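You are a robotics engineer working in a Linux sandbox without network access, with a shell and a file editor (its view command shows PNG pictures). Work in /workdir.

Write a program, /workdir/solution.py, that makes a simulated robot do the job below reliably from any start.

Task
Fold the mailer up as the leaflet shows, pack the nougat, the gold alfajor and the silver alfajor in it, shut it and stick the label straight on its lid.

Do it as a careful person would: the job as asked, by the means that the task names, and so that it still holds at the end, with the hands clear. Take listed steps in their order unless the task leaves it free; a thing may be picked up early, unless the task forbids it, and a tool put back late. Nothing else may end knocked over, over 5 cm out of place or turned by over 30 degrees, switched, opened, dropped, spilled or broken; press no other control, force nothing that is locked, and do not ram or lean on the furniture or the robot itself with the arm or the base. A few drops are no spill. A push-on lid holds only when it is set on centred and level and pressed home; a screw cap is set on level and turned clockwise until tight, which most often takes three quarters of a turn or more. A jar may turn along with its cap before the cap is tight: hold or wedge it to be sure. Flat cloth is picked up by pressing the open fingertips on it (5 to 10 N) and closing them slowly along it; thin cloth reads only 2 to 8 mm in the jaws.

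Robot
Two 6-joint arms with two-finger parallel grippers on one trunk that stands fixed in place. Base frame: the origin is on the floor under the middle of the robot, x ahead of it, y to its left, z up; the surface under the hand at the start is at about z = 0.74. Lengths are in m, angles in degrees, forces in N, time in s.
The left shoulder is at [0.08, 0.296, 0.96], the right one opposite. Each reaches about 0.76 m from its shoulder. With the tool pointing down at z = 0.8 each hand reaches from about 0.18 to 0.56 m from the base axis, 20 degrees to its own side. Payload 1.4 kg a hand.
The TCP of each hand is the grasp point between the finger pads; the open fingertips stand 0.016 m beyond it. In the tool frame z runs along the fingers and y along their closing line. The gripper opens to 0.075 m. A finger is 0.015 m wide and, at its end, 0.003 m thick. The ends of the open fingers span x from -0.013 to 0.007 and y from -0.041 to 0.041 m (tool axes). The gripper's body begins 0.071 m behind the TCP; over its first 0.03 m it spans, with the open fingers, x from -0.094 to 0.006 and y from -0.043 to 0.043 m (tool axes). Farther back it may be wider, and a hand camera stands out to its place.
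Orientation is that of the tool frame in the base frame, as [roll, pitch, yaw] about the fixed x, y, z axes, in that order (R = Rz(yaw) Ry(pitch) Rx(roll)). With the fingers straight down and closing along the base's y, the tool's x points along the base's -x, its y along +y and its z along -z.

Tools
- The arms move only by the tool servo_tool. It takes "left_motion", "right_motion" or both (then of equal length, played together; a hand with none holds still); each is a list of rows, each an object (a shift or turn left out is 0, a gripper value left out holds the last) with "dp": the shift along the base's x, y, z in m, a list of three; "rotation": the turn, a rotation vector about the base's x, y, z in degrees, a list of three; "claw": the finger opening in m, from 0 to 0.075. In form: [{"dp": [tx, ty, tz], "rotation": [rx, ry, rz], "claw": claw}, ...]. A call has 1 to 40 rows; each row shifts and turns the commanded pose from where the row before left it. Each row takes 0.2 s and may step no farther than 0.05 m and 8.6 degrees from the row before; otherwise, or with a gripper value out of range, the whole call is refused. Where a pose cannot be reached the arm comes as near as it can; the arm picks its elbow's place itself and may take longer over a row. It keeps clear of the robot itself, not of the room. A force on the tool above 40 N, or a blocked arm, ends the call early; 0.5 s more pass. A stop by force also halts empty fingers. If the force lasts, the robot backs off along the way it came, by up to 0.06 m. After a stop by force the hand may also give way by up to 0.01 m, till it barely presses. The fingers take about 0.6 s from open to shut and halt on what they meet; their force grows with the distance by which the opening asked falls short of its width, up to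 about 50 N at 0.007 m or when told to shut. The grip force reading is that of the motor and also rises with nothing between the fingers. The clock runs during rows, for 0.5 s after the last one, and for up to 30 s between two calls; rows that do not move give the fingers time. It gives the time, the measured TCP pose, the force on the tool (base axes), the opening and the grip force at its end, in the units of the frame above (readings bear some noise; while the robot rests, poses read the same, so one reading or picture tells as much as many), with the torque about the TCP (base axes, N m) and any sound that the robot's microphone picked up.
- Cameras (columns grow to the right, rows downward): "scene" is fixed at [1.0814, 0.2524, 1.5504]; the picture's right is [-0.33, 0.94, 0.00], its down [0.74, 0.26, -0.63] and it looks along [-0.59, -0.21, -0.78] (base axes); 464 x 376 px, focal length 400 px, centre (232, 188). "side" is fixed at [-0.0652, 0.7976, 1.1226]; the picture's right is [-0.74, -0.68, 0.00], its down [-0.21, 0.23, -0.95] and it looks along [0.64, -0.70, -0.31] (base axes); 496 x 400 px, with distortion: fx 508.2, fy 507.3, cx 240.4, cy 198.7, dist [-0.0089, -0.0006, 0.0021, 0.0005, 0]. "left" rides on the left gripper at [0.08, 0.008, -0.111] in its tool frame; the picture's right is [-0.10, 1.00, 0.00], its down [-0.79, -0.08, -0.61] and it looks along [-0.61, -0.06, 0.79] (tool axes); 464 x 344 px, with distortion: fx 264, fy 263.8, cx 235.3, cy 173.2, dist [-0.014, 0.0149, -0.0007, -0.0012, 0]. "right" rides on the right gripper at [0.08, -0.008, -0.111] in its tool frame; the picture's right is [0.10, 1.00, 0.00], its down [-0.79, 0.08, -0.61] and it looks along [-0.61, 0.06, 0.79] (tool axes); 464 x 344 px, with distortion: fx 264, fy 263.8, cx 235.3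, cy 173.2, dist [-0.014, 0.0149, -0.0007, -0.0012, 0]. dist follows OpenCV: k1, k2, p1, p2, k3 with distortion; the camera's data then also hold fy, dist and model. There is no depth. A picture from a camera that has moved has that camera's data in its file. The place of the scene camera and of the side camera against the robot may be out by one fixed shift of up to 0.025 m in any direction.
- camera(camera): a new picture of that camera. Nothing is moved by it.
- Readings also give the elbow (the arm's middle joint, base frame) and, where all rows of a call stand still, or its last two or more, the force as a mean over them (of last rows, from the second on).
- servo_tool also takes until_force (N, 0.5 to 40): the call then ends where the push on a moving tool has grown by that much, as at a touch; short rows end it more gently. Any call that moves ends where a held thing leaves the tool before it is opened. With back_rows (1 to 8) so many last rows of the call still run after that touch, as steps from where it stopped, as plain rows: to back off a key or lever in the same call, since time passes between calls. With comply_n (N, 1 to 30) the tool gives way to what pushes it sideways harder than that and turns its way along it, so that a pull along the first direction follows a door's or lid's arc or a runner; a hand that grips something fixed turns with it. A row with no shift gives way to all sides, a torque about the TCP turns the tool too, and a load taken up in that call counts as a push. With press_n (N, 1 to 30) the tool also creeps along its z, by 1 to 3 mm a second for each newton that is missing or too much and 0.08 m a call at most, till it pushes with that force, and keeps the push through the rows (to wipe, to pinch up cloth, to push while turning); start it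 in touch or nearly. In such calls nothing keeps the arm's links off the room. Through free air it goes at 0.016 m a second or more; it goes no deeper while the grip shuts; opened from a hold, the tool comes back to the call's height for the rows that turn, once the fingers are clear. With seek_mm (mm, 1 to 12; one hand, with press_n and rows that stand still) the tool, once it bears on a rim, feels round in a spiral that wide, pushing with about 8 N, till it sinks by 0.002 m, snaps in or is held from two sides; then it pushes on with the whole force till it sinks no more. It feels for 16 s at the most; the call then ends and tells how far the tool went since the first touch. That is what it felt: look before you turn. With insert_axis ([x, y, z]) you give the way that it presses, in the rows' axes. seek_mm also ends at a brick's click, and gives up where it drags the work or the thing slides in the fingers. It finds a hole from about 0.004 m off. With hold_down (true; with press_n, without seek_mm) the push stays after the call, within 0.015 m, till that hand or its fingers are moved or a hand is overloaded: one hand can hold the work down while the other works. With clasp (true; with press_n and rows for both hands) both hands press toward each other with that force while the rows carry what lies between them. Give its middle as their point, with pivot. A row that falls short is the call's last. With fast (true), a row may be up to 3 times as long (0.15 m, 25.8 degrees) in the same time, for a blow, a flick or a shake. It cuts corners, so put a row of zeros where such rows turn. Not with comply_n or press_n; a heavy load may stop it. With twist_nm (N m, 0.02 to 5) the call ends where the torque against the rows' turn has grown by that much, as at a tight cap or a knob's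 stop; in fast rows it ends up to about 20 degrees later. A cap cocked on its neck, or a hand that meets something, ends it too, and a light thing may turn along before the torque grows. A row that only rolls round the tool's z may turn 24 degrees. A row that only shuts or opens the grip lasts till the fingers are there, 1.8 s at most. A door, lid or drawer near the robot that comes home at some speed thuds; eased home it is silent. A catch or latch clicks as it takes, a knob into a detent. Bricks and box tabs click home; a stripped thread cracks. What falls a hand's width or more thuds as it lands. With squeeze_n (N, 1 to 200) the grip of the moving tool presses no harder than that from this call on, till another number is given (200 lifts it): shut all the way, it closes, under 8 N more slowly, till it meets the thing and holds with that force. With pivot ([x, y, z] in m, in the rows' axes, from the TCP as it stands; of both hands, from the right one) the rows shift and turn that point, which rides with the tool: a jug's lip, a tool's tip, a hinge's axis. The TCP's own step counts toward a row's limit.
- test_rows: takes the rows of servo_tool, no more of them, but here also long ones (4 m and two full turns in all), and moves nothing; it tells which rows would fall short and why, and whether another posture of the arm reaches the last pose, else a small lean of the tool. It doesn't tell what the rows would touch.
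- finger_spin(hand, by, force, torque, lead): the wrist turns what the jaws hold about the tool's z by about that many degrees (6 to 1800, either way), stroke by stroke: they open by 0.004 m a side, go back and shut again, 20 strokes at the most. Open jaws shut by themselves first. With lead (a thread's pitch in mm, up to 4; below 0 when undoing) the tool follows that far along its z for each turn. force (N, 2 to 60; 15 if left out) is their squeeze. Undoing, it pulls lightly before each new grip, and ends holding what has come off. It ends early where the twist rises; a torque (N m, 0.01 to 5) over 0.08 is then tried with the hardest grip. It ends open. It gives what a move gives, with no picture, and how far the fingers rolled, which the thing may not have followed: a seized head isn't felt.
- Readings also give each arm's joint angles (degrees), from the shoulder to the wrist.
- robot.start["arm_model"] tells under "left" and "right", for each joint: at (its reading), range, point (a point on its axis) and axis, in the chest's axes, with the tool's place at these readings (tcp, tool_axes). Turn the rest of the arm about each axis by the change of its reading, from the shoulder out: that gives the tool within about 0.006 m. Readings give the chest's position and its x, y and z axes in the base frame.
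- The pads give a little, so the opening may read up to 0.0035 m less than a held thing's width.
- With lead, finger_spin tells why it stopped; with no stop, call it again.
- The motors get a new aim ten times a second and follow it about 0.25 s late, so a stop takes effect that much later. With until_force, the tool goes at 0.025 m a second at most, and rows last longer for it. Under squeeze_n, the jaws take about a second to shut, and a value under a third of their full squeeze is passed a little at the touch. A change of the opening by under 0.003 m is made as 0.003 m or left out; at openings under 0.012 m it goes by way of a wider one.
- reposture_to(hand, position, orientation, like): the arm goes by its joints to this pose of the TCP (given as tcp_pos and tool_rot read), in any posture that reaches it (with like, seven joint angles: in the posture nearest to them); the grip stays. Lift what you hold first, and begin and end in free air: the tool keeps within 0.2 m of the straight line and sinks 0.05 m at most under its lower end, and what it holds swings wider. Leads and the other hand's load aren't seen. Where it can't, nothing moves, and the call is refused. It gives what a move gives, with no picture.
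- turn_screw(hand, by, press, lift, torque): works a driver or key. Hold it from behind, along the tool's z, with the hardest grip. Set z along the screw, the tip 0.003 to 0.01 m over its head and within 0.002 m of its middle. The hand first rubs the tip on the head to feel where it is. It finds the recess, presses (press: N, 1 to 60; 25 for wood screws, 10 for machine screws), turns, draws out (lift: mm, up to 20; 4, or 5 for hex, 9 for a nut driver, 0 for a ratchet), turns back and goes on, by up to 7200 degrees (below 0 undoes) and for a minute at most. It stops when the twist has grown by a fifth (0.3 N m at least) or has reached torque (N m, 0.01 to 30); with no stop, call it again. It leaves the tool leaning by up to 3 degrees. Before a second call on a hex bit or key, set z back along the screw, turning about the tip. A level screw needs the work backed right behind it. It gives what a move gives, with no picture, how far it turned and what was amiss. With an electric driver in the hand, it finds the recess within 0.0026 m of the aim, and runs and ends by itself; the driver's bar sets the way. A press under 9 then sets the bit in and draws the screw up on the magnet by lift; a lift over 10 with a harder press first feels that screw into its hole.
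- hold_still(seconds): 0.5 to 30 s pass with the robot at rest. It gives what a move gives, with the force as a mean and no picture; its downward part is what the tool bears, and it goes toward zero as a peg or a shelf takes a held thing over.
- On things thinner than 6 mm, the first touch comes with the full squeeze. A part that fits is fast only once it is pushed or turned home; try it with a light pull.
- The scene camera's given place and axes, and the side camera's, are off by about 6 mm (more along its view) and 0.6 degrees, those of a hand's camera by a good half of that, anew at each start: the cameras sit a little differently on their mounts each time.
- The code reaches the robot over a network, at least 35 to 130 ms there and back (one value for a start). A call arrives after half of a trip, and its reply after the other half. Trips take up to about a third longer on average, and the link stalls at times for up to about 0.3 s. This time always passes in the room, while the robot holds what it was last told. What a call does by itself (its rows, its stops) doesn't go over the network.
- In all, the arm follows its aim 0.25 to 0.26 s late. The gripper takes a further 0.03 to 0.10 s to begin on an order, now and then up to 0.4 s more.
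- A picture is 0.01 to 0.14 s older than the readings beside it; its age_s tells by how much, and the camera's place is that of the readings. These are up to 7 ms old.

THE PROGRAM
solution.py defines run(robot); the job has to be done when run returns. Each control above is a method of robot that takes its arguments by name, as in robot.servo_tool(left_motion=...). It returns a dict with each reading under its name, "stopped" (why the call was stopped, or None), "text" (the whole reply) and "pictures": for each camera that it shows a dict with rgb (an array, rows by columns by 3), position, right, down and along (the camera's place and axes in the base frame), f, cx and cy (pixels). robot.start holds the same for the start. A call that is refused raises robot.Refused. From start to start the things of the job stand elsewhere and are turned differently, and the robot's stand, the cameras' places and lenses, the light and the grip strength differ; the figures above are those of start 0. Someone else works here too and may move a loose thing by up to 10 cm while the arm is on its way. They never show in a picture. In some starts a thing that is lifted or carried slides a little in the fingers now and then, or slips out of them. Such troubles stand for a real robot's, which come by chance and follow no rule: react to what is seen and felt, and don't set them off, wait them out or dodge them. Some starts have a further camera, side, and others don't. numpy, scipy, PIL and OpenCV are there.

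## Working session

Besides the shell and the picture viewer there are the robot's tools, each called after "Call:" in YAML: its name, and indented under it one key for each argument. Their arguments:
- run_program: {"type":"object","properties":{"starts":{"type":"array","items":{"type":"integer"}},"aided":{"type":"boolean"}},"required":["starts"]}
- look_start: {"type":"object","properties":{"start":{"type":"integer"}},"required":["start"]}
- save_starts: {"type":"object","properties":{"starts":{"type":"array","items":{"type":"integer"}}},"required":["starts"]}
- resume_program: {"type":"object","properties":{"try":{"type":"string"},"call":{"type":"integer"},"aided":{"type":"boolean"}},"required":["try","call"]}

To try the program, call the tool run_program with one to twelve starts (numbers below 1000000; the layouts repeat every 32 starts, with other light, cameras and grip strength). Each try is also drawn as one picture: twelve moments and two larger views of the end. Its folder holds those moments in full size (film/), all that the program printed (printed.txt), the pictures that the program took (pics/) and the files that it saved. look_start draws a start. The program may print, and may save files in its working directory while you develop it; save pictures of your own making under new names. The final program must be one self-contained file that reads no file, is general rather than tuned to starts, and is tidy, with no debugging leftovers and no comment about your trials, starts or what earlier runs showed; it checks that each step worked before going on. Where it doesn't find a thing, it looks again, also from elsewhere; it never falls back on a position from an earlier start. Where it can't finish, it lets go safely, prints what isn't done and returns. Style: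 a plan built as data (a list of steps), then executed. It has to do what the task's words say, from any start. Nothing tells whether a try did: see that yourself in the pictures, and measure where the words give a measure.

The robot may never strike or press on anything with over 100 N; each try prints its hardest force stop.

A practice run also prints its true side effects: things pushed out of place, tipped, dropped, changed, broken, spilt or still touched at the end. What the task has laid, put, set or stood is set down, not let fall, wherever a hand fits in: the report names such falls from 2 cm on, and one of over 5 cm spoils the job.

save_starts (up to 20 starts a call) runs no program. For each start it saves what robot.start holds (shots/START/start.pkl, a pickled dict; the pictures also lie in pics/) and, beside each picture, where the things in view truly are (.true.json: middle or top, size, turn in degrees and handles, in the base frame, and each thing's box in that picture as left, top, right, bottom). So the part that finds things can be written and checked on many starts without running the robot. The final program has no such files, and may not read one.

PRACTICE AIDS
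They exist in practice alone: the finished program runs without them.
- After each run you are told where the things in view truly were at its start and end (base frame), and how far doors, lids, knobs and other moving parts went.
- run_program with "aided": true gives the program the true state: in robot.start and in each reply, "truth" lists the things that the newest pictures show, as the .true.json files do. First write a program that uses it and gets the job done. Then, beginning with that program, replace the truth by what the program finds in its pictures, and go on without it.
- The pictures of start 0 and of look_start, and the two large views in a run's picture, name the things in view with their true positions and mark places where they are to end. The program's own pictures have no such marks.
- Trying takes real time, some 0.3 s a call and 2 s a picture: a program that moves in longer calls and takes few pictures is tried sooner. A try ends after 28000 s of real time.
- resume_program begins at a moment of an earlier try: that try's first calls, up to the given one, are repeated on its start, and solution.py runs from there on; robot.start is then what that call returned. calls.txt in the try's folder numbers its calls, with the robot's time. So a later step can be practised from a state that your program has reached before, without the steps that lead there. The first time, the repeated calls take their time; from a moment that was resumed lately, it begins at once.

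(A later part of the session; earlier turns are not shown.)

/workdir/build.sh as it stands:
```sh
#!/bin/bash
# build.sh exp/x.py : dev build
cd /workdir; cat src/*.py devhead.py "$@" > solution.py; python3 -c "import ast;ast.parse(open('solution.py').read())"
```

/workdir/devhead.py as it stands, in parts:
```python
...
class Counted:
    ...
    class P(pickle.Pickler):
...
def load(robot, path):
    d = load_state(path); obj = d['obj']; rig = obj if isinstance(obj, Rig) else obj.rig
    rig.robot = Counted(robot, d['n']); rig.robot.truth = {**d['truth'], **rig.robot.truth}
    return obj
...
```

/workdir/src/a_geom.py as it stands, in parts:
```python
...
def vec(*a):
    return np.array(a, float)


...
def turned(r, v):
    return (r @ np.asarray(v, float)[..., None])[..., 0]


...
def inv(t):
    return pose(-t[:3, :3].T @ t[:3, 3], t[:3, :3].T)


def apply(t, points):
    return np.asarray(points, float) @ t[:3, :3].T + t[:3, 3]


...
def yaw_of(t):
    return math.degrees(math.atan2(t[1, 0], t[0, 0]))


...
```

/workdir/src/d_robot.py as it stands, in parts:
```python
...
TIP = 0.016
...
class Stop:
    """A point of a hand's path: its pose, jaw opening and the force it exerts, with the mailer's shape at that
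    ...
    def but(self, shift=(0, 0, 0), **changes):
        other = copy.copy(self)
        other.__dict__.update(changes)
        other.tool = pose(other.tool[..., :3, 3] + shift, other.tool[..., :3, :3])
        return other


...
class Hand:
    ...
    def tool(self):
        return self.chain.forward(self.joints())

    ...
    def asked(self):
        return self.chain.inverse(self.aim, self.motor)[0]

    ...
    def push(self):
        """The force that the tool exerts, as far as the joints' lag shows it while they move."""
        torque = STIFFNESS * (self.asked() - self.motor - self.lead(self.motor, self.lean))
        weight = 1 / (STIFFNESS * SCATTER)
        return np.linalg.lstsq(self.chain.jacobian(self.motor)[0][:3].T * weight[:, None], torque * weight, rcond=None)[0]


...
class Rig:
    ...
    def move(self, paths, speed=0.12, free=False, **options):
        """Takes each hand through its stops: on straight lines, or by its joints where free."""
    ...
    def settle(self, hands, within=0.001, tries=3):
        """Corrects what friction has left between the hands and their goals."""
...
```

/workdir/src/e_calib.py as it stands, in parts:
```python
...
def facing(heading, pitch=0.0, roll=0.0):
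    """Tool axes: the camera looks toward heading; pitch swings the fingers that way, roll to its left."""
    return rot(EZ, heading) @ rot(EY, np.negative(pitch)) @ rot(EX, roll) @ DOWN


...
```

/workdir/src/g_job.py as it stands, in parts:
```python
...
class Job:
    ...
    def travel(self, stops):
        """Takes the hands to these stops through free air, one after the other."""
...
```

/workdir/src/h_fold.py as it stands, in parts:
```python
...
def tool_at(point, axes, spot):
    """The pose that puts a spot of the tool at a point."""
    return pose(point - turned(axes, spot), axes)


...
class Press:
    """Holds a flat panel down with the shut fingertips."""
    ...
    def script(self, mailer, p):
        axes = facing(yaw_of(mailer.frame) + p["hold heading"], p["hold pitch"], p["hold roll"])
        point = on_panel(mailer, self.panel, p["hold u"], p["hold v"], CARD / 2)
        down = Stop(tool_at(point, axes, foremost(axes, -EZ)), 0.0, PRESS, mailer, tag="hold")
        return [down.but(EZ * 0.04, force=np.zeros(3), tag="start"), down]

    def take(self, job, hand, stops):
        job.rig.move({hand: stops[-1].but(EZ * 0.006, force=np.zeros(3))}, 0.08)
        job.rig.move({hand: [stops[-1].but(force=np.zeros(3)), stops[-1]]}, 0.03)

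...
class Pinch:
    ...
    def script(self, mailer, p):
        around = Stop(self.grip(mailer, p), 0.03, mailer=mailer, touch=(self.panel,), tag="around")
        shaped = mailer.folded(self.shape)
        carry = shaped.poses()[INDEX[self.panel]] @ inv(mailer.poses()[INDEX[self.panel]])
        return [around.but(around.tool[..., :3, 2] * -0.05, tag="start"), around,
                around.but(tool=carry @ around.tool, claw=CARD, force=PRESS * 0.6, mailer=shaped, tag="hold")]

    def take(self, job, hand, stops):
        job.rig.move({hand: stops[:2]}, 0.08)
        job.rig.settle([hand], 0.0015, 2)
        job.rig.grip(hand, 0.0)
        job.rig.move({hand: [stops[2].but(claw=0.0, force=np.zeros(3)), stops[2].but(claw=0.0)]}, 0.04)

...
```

Call:
resume_program:
  try: "016_start0"
  call: 25
  aided: true

```text
start 0: the program ran to its end; ended at 151 s after 68 calls; force stops 0; side effects: sb box is still touched; picture: runs/017_start0/film.png
truly, at the start (base frame, m): mailer middle [0.406, 0.216, 0.741], turned -84.0 degrees; nougat middle [0.714, 0.411, 0.748], turned 0.0 degrees; mailer inside top [0.41, 0.217, 0.743], turned -84.0 degrees; gold alfajor middle [0.444, -0.077, 0.749], turned -172.0 degrees; silver alfajor middle [0.501, -0.228, 0.749], turned -175.0 degrees; label middle [0.529, -0.093, 0.815], turned -94.0 degrees; mailer right inner wall middle [0.426, 0.018, 0.741], turned to 0.0 degrees (shut 90.0, open 0.0); mailer front wall middle [0.316, 0.207, 0.741], turned to -0.0 degrees (shut 90.0, open 0.0); mailer right wall top middle [0.422, 0.057, 0.741], turned to 0.0 degrees (shut 90.0, open 0.0); mailer left front ear middle [0.307, 0.311, 0.741], turned to -0.0 degrees (shut 90.0, open 0.0); mailer right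 front ear middle [0.327, 0.104, 0.741], turned to -0.0 degrees (shut 90.0, open 0.0); mailer right outer wall middle [0.418, 0.097, 0.741], turned to -0.0 degrees (shut 90.0, open 0.0); mailer left outer wall middle [0.394, 0.336, 0.741], turned to -0.0 degrees (shut 90.0, open 0.0); label feeder middle [0.569, -0.095, 0.777], turned -94.0 degrees; mailer left wall top middle [0.39, 0.375, 0.741], turned to 0.0 degrees (shut 90.0, open 0.0); mailer left inner wall middle [0.386, 0.414, 0.741], turned to 0.0 degrees (shut 90.0, open 0.0)
truly, at the end (base frame, m): mailer middle [0.411, 0.215, 0.741], turned -83.0 degrees; nougat middle [0.714, 0.411, 0.748], turned 0.0 degrees; mailer inside top [0.415, 0.216, 0.743], turned -83.0 degrees; gold alfajor middle [0.444, -0.077, 0.749], turned -172.0 degrees; silver alfajor middle [0.501, -0.228, 0.749], turned -175.0 degrees; label middle [0.529, -0.093, 0.815], turned -94.0 degrees; mailer right front ear middle [0.337, 0.101, 0.742], turned to 0.0 degrees (shut 90.0, open 0.0); mailer front wall middle [0.322, 0.204, 0.742], turned to 0.0 degrees (shut 90.0, open 0.0); mailer left outer wall middle [0.396, 0.334, 0.742], turned to 0.0 degrees (shut 90.0, open 0.0); mailer back wall middle [0.501, 0.227, 0.741], turned to -0.0 degrees (shut 90.0, open 0.0); mailer left back ear middle [0.486, 0.33, 0.742], turned to 0.0 degrees (shut 90.0, open 0.0); mailer left front ear middle [0.31, 0.307, 0.742], turned to 0.0 degrees (shut 90.0, open 0.0); mailer left wall top middle [0.391, 0.374, 0.742], turned to -0.0 degrees (shut 90.0, open 0.0); mailer right outer wall middle [0.427, 0.096, 0.742], turned to 0.0 degrees (shut 90.0, open 0.0); mailer left inner wall middle [0.386, 0.413, 0.742], turned to -0.0 degrees (shut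 90.0, open 0.0); mailer right back ear middle [0.513, 0.124, 0.742], turned to 0.0 degrees (shut 90.0, open 0.0)
truly, parts that move: mailer right inner wall turns from 90 (shut) to 0 (open) degrees: 0 at the start, 0 to 0 on the way, 0 at the end; mailer front wall turns from 90 (shut) to 0 (open) degrees: -0 at the start, -0.2 to 5.2 on the way, 0 at the end; mailer right wall top turns from 90 (shut) to 0 (open) degrees: 0 at the start, 0 to 0 on the way, 0 at the end; mailer left front ear turns from 90 (shut) to 0 (open) degrees: -0 at the start, -0 to -0 on the way, 0 at the end; mailer right front ear turns from 90 (shut) to 0 (open) degrees: -0 at the start, -0 to -0 on the way, 0 at the end; mailer right outer wall turns from 90 (shut) to 0 (open) degrees: -0 at the start, -0 to -0 on the way, 0 at the end; mailer left outer wall turns from 90 (shut) to 0 (open) degrees: -0 at the start, -0 to -0 on the way, 0 at the end; mailer left wall top turns from 90 (shut) to 0 (open) degrees: 0 at the start, 0 to 0 on the way, -0 at the end
lean of the shaft along u -0.15643446504023079
A touch z -1.6 | in 1.6 -0.1 | F 3.5 -0.3 [3.  0.7 0.7] 0.6
     | 3.9 0.0 w0.8 | 4.6 1.6 w2.8 | 4.7 2.5 w3.7 | 5.0 4.6 w5.6 | 5.4 6.3 w6.6
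B touch z -2.9 | in 2.9 -1.3 | F 6.2 -1.2 [2.2 0.1 0.3] 0.1
     | 7.0 1.4 w1.4 | 7.1 1.6 w1.6 | 7.3 2.4 w2.4 | 7.5 5.7 w5.1 | 7.2 8.6 w5.8
C touch z -2.6 | in 4.3 -1.4 | F 5.1 -6.9 [2.5 0.4 1.6] 0.5
     | 8.8 4.9 w0.6 | 10.4 4.6 w-0.3 | 10.9 5.2 w-0.3 | 14.9 12.3 w-0.3
miss right 0.0031 [ 63.  80.  21.  77.  93. -32.]
D touch z 2.3 | in 8.9 4.7 | F 14.2 9.2 [ 1.2  1.1 -0.7] 0.0
     | 14.4 4.3 w0.0
F touch z 2.9 | in 7.7 5.1 | F 30.5 18.8 [ 2.   0.4 -3.2] 0.0
     | 31.6 14.2 w0.0
G touch z 2.1 | in 7.1 4.2 | F 12.9 7.0 [0.6 0.4 0. ] 0.0
     | 15.4 10.7 w0.0
```

```bash
cd /workdir && cat > exp/p7.py <<'E'
def run(robot):
    job=load(robot,'/workdir/runs/016_start0/state_0.pkl'); rig=job.rig; L,R=rig.left,rig.right
    M=job.mailer; F=M.frame; yaw=yaw_of(F); P=lambda u,v,w=0: apply(F,(u,v,w)); U,V=F[:3,0],F[:3,1]
    H=Press("base",0,0); hp=H.script(M,{"hold u":0.024,"hold v":0.04,"hold heading":-25,"hold pitch":9,"hold roll":-8})
    job.travel({L:hp[0]}); H.take(job,L,hp); hold=hp[-1].but(force=vec(0,0,-14))
    def wall(): return rig.robot.fresh['mailer front wall']['now']
    first=True
    for name,head,pitch,roll,at,N,claw in (('A',90,0,-9,(0,0.003,TIP),3.5,0),('B',90,0,-9,(0,0.003,TIP),2,0)):
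        ax=facing(yaw+head,pitch,roll); at=vec(*at); v=-0.05
        sgn=np.sign(turned(ax,(0,1,0))@U); at[1]*=sgn
        loc=lambda: apply(inv(F),apply(R.tool(),at))
        st=lambda u,z,f=(0,0,0): Stop(tool_at(P(u,v,z),ax,at),0.0,f)
        def log(tag): print(name,tag,'u %.1f z %.1f wall %.1f'%((loc()[0]+0.1264)*1e3,loc()[2]*1e3,wall()*math.pi/180*72.4),R.push().round(1),R.wrench[:3],'lag',np.degrees(R.asked()-R.motor).round(1),R.lean,rig.robot.fresh['mailer']['centre'])
        if first: job.travel({R:st(-0.135,0.04)}); first=False
        rig.move({R:st(-0.137,0.02),L:hold},0.1); rig.move({R:st(-0.137,-0.014)},0.06); rig.settle([R],0.001,2); log('down')
        rig.move({R:st(-0.137,-0.01)},0.015); log('up')
        z=-0.01
        rig.move({R:st(-0.1264+0.004,z)},0.015); log('in')
        rig.move({R:st(-0.1264,z,U*N),L:hold.but(force=hold.force-U*N)},0.015); log('F')
        for dz in (0.002,0.004,0.008,0.008,0.008,0.012,0.016,0.016,0.016,0.008,0):
            rig.move({R:st(-0.054-math.sqrt(0.0724**2-dz**2),z+dz,U*N)},0.015); log('dz %.0f'%(dz*1e3))
            if loc()[0]+0.1264>0.015: break
        rig.move({R:st(loc()[0]-0.006,loc()[2]),L:hold},0.05); rig.move({R:st(-0.14,0.02)},0.05)
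E
./build.sh exp/p7.py
```

```text
(no output)
```

Call:
resume_program:
  try: "016_start0"
  call: 25
  aided: true

```text
start 0: the program ran to its end; ended at 109 s after 44 calls; force stops 0; side effects: sb box is still touched; picture: runs/018_start0/film.png
truly, at the start (base frame, m): mailer middle [0.406, 0.216, 0.741], turned -84.0 degrees; nougat middle [0.714, 0.411, 0.748], turned 0.0 degrees; mailer inside top [0.41, 0.217, 0.743], turned -84.0 degrees; gold alfajor middle [0.444, -0.077, 0.749], turned -172.0 degrees; silver alfajor middle [0.501, -0.228, 0.749], turned -175.0 degrees; label middle [0.529, -0.093, 0.815], turned -94.0 degrees; mailer right inner wall middle [0.426, 0.018, 0.741], turned to 0.0 degrees (shut 90.0, open 0.0); mailer front wall middle [0.316, 0.207, 0.741], turned to -0.0 degrees (shut 90.0, open 0.0); mailer right wall top middle [0.422, 0.057, 0.741], turned to 0.0 degrees (shut 90.0, open 0.0); mailer left front ear middle [0.307, 0.311, 0.741], turned to -0.0 degrees (shut 90.0, open 0.0); mailer right front ear middle [0.327, 0.104, 0.741], turned to -0.0 degrees (shut 90.0, open 0.0); mailer right outer wall middle [0.418, 0.097, 0.741], turned to -0.0 degrees (shut 90.0, open 0.0); mailer left outer wall middle [0.394, 0.336, 0.741], turned to -0.0 degrees (shut 90.0, open 0.0); label feeder middle [0.569, -0.095, 0.777], turned -94.0 degrees; mailer left wall top middle [0.39, 0.375, 0.741], turned to 0.0 degrees (shut 90.0, open 0.0); mailer left inner wall middle [0.386, 0.414, 0.741], turned to 0.0 degrees (shut 90.0, open 0.0)
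truly, at the end (base frame, m): mailer middle [0.406, 0.217, 0.741], turned -84.0 degrees; nougat middle [0.714, 0.411, 0.748], turned 0.0 degrees; mailer inside top [0.41, 0.217, 0.743], turned -84.0 degrees; gold alfajor middle [0.444, -0.077, 0.749], turned -172.0 degrees; silver alfajor middle [0.501, -0.228, 0.749], turned -175.0 degrees; label middle [0.529, -0.093, 0.815], turned -94.0 degrees; mailer back wall middle [0.496, 0.226, 0.741], turned to 0.0 degrees (shut 90.0, open 0.0); mailer front wall middle [0.316, 0.207, 0.741], turned to -0.0 degrees (shut 90.0, open 0.0); mailer right front ear middle [0.328, 0.104, 0.742], turned to 0.0 degrees (shut 90.0, open 0.0); mailer left outer wall middle [0.393, 0.336, 0.742], turned to 0.0 degrees (shut 90.0, open 0.0); mailer left back ear middle [0.484, 0.329, 0.742], turned to 0.0 degrees (shut 90.0, open 0.0); mailer left wall top middle [0.389, 0.376, 0.742], turned to -0.0 degrees (shut 90.0, open 0.0); mailer left front ear middle [0.306, 0.311, 0.742], turned to 0.0 degrees (shut 90.0, open 0.0); mailer right back ear middle [0.505, 0.123, 0.742], turned to 0.0 degrees (shut 90.0, open 0.0); mailer lid middle [0.584, 0.235, 0.742], turned to -0.0 degrees (shut 90.0, open 0.0); mailer right outer wall middle [0.419, 0.097, 0.742], turned to 0.0 degrees (shut 90.0, open 0.0)
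truly, parts that move: mailer right inner wall turns from 90 (shut) to 0 (open) degrees: 0 at the start, 0 to 0 on the way, 0 at the end; mailer front wall turns from 90 (shut) to 0 (open) degrees: -0 at the start, -0 to 7.5 on the way, -0 at the end; mailer right wall top turns from 90 (shut) to 0 (open) degrees: 0 at the start, 0 to 0 on the way, 0 at the end; mailer left front ear turns from 90 (shut) to 0 (open) degrees: -0 at the start, -0 to -0 on the way, 0 at the end; mailer right front ear turns from 90 (shut) to 0 (open) degrees: -0 at the start, -0 to -0 on the way, 0 at the end; mailer right outer wall turns from 90 (shut) to 0 (open) degrees: -0 at the start, -0 to -0 on the way, 0 at the end; mailer left outer wall turns from 90 (shut) to 0 (open) degrees: -0 at the start, -0 to -0 on the way, 0 at the end; mailer left wall top turns from 90 (shut) to 0 (open) degrees: 0 at the start, 0 to 0 on the way, -0 at the end
 z -3.1 wall 7.3 [2.7 0.7 0. ] [ 4.9 17.  -4.1] lag [-0.4 -2.6  0.1 -3.6  1.2  0.2] [ 1. -1.  1. -1. -1.  1.] [0.406, 0.216, 0.741]
A dz 0 u 3.2 z -8.6 wall 2.0 [ 2.8  0.5 -0.9] [-0.9  0.9  3. ] lag [-0.4  1.7 -0.4 -3.5  1.2  0.1] [ 1.  1.  1. -1. -1.  1.] [0.406, 0.216, 0.741]
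B down u -8.8 z -9.3 wall 1.6 [ 0.3 -0.1 -1.2] [ -7.2 -17.1   2.1] lag [-0.5  1.6 -0.7  0.6  0.9 -1. ] [-1.  1. -1.  1.  1. -1.] [0.406, 0.216, 0.741]
B up u -12.2 z -14.6 wall 1.6 [-0.3 -0.   0.7] [ 4.3 12.4 -3.9] lag [-0.3 -2.5  0.1  1.   0.8 -0.7] [-1. -1.  1.  1.  1. -1.] [0.406, 0.216, 0.741]
B in u 1.1 z -7.4 wall 1.1 [ 0.5 -0.1 -1.1] [ -9.2 -15.9   2.2] lag [-0.7  1.4 -0.9  0.3 -0.8 -1. ] [-1.  1. -1.  1. -1. -1.] [0.406, 0.216, 0.741]
B F u 0.9 z -11.5 wall 1.1 [ 1.6 -0.3 -0.1] [ 5.2 16.6 -3.2] lag [-0.8 -2.  -0.6 -1.7  2.5  0.3] [-1. -1.  1. -1.  1.  1.] [0.406, 0.216, 0.741]
B dz 2 u 1.7 z -6.2 wall 6.6 [ 1.9  0.5 -0.3] [ -6.  -16.5   1.8] lag [-0.1  1.1 -0.9 -1.   2.2  0.1] [ 1.  1. -1.  1.  1.  1.] [0.406, 0.216, 0.742]
B dz 4 u 2.8 z -5.1 wall 0.8 [ 1.4  0.1 -0.4] [ 6.1 15.1 -2.1] lag [ 0.  -2.2  0.2 -0.4  0.3 -0.9] [ 1. -1.  1.  1. -1. -1.] [0.406, 0.216, 0.741]
B dz 8 u 2.7 z -5.3 wall 0.8 [ 1.1 -0.1  0.5] [-3.9 -8.5  0.1] lag [-0.   1.3 -2.6  0.2  0.3  0.8] [ 1.  1. -1.  1. -1.  1.] [0.406, 0.216, 0.741]
B dz 8 u 2.7 z -5.3 wall 0.8 [ 1.1 -0.1  0.5] [-3.4 -9.1  0.6] lag [-0.   1.3 -2.6  0.2  0.3  0.8] [ 1.  1. -1.  1. -1.  1.] [0.406, 0.216, 0.741]
B dz 8 u 2.8 z -5.2 wall 0.8 [ 1.1 -0.   0.5] [-3.1 -8.   0.5] lag [-0.   1.2 -2.4  0.1  0.3  0.8] [ 1.  1. -1.  1. -1.  1.] [0.406, 0.216, 0.741]
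B dz 12 u 2.9 z -5.1 wall 0.8 [ 0.9 -0.3  1.3] [ -5.5 -11.4  -1.2] lag [-0.1  1.1 -3.   0.8  0.3  0.7] [ 1.  1. -1.  1. -1.  1.] [0.406, 0.216, 0.741]
B dz 16 u 3.3 z -4.0 wall 1.5 [ 0.8 -0.4  2. ] [ -4.7 -12.6  -0.9] lag [-0.1  0.8 -3.1  1.2  0.3  0.6] [ 1.  1. -1.  1. -1.  1.] [0.406, 0.217, 0.741]
B dz 16 u 3.8 z 8.7 wall 0.9 [ 1.8  0.  -0.8] [ 4.9 10.4 -5.2] lag [-0.1 -2.1 -1.8 -0.4  0.5  0.3] [ 1. -1. -1.  1. -1.  1.] [0.406, 0.217, 0.741]
B dz 16 u 5.1 z 14.6 wall 0.9 [ 2.  -0.2 -2.4] [ -5.5 -13.7   1.6] lag [-0.1  2.3 -1.8 -0.4  0.5  0.3] [ 1.  1. -1.  1. -1.  1.] [0.406, 0.217, 0.741]
B dz 8 u 5.4 z 4.0 wall -0.0 [ 1.4 -1.3 -2.3] [2.  3.8 4.8] lag [-0.   2.9 -1.3 -0.4  0.4  0.3] [ 1.  1.  1. -1. -1.  1.] [0.406, 0.217, 0.741]
B dz 0 u 5.0 z 3.6 wall -0.0 [ 2.  -0.8 -4.1] [-0.4 -0.8  7.1] lag [-0.   3.4 -0.5 -1.6  0.4  0.3] [ 1.  1.  1. -1. -1.  1.] [0.406, 0.217, 0.741]
```

```bash
cd /workdir && cat runs/018_start0/printed.txt | cut -c1-170 | head -18
```

```text
A down u -9.1 z -10.2 wall 0.0 [ 0.1 -0.1 -0.9] [ -5.7 -17.9   2.2] lag [ 0.3  1.3 -0.2  0.6  0.8 -1.1] [ 1.  1. -1.  1.  1. -1.] [0.406, 0.216, 0.741]
A up u -9.9 z -10.6 wall 0.0 [-0.1  0.1  0.5] [ 5.4 16.3 -3.1] lag [ 0.3 -2.9  1.9  0.6  0.8 -0.9] [ 1. -1.  1.  1.  1. -1.] [0.406, 0.216, 0.741]
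A in u 1.0 z -6.4 wall -0.0 [ 0.5 -1.2 -2. ] [ -7.9 -17.7   2.3] lag [-0.7  2.5 -2.7  1.8 -0.4 -0.9] [-1.  1. -1.  1. -1. -1.] [0.406, 0.216, 0.741]
A F u 2.4 z -11.3 wall -0.0 [2.8 0.8 0.3] [-2.3  0.4  3.2] lag [-1.3  0.7  0.9 -1.9  3.   0.3] [-1.  1.  1.  1.  1.  1.] [0.406, 0.216, 0.741]
A dz 2 u 3.9 z -11.6 wall 0.0 [2.4 0.6 1. ] [ 2.6  8.9 -3.7] lag [-0.3 -3.   0.3 -1.3  1.2  0.2] [ 1. -1.  1.  1. -1.  1.] [0.406, 0.216, 0.741]
A dz 4 u 4.0 z -8.4 wall 3.3 [2.6 1.  0.9] [ 0.3  1.8 -5.1] lag [-0.3 -3.3 -1.1 -2.   1.2  0.2] [ 1. -1. -1.  1. -1.  1.] [0.406, 0.216, 0.741]
A dz 8 u 4.3 z -7.5 wall 3.9 [2.4 0.9 1.8] [-2.  -2.  -6.5] lag [-0.3 -3.6 -1.2 -1.6  1.2  0.2] [ 1. -1. -1.  1. -1.  1.] [0.406, 0.216, 0.741]
A dz 8 u 4.3 z -7.2 wall 4.2 [2.4 0.9 1.7] [-2.2 -1.4 -6.1] lag [-0.3 -3.5 -1.2 -1.6  1.2  0.2] [ 1. -1. -1.  1. -1.  1.] [0.406, 0.216, 0.741]
A dz 8 u 4.3 z -6.6 wall 4.5 [2.4 0.9 1.4] [ 1.9  6.4 -4.2] lag [-0.4 -3.4  0.9 -1.6  1.1  0.1] [ 1. -1.  1.  1. -1.  1.] [0.406, 0.216, 0.741]
A dz 12 u 4.2 z -2.8 wall 8.3 [2.5 0.6 1.2] [-1.1 -0.7 -6.4] lag [-0.4 -3.1 -1.9 -1.2  1.2  0.1] [ 1. -1. -1.  1. -1.  1.] [0.406, 0.216, 0.742]
A dz 16 u 4.7 z -1.2 wall 9.4 [2.3 0.5 1.7] [-1.7 -2.3 -6.8] lag [-0.4 -3.3 -2.1 -0.9  1.2  0.1] [ 1. -1. -1.  1. -1.  1.] [0.406, 0.216, 0.742]
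A dz 16 u 4.7 z -0.9 wall 9.5 [2.4 0.5 1.7] [-1.5 -3.1 -6.3] lag [-0.4 -3.3 -2.  -0.9  1.2  0.1] [ 1. -1. -1.  1. -1.  1.] [0.406, 0.216, 0.742]
A dz 16 u 4.5 z -0.6 wall 9.5 [2.4 0.5 1.5] [-1.4 -1.6 -6.6] lag [-0.4 -3.2 -2.1 -1.   1.2  0.1] [ 1. -1. -1.  1. -1.  1.] [0.406, 0.216, 0.742]
A dz 8 u 3.6 z -3.1 wall 7.3 [2.7 0.7 0. ] [ 4.9 17.  -4.1] lag [-0.4 -2.6  0.1 -3.6  1.2  0.2] [ 1. -1.  1. -1. -1.  1.] [0.406, 0.216, 0.741]
A dz 0 u 3.2 z -8.6 wall 2.0 [ 2.8  0.5 -0.9] [-0.9  0.9  3. ] lag [-0.4  1.7 -0.4 -3.5  1.2  0.1] [ 1.  1.  1. -1. -1.  1.] [0.406, 0.216, 0.741]
B down u -8.8 z -9.3 wall 1.6 [ 0.3 -0.1 -1.2] [ -7.2 -17.1   2.1] lag [-0.5  1.6 -0.7  0.6  0.9 -1. ] [-1.  1. -1.  1.  1. -1.] [0.406, 0.216, 0.741]
B up u -12.2 z -14.6 wall 1.6 [-0.3 -0.   0.7] [ 4.3 12.4 -3.9] lag [-0.3 -2.5  0.1  1.   0.8 -0.7] [-1. -1.  1.  1.  1. -1.] [0.406, 0.216, 0.741]
B in u 1.1 z -7.4 wall 1.1 [ 0.5 -0.1 -1.1] [ -9.2 -15.9   2.2] lag [-0.7  1.4 -0.9  0.3 -0.8 -1. ] [-1.  1. -1.  1. -1. -1.] [0.406, 0.216, 0.741]
```

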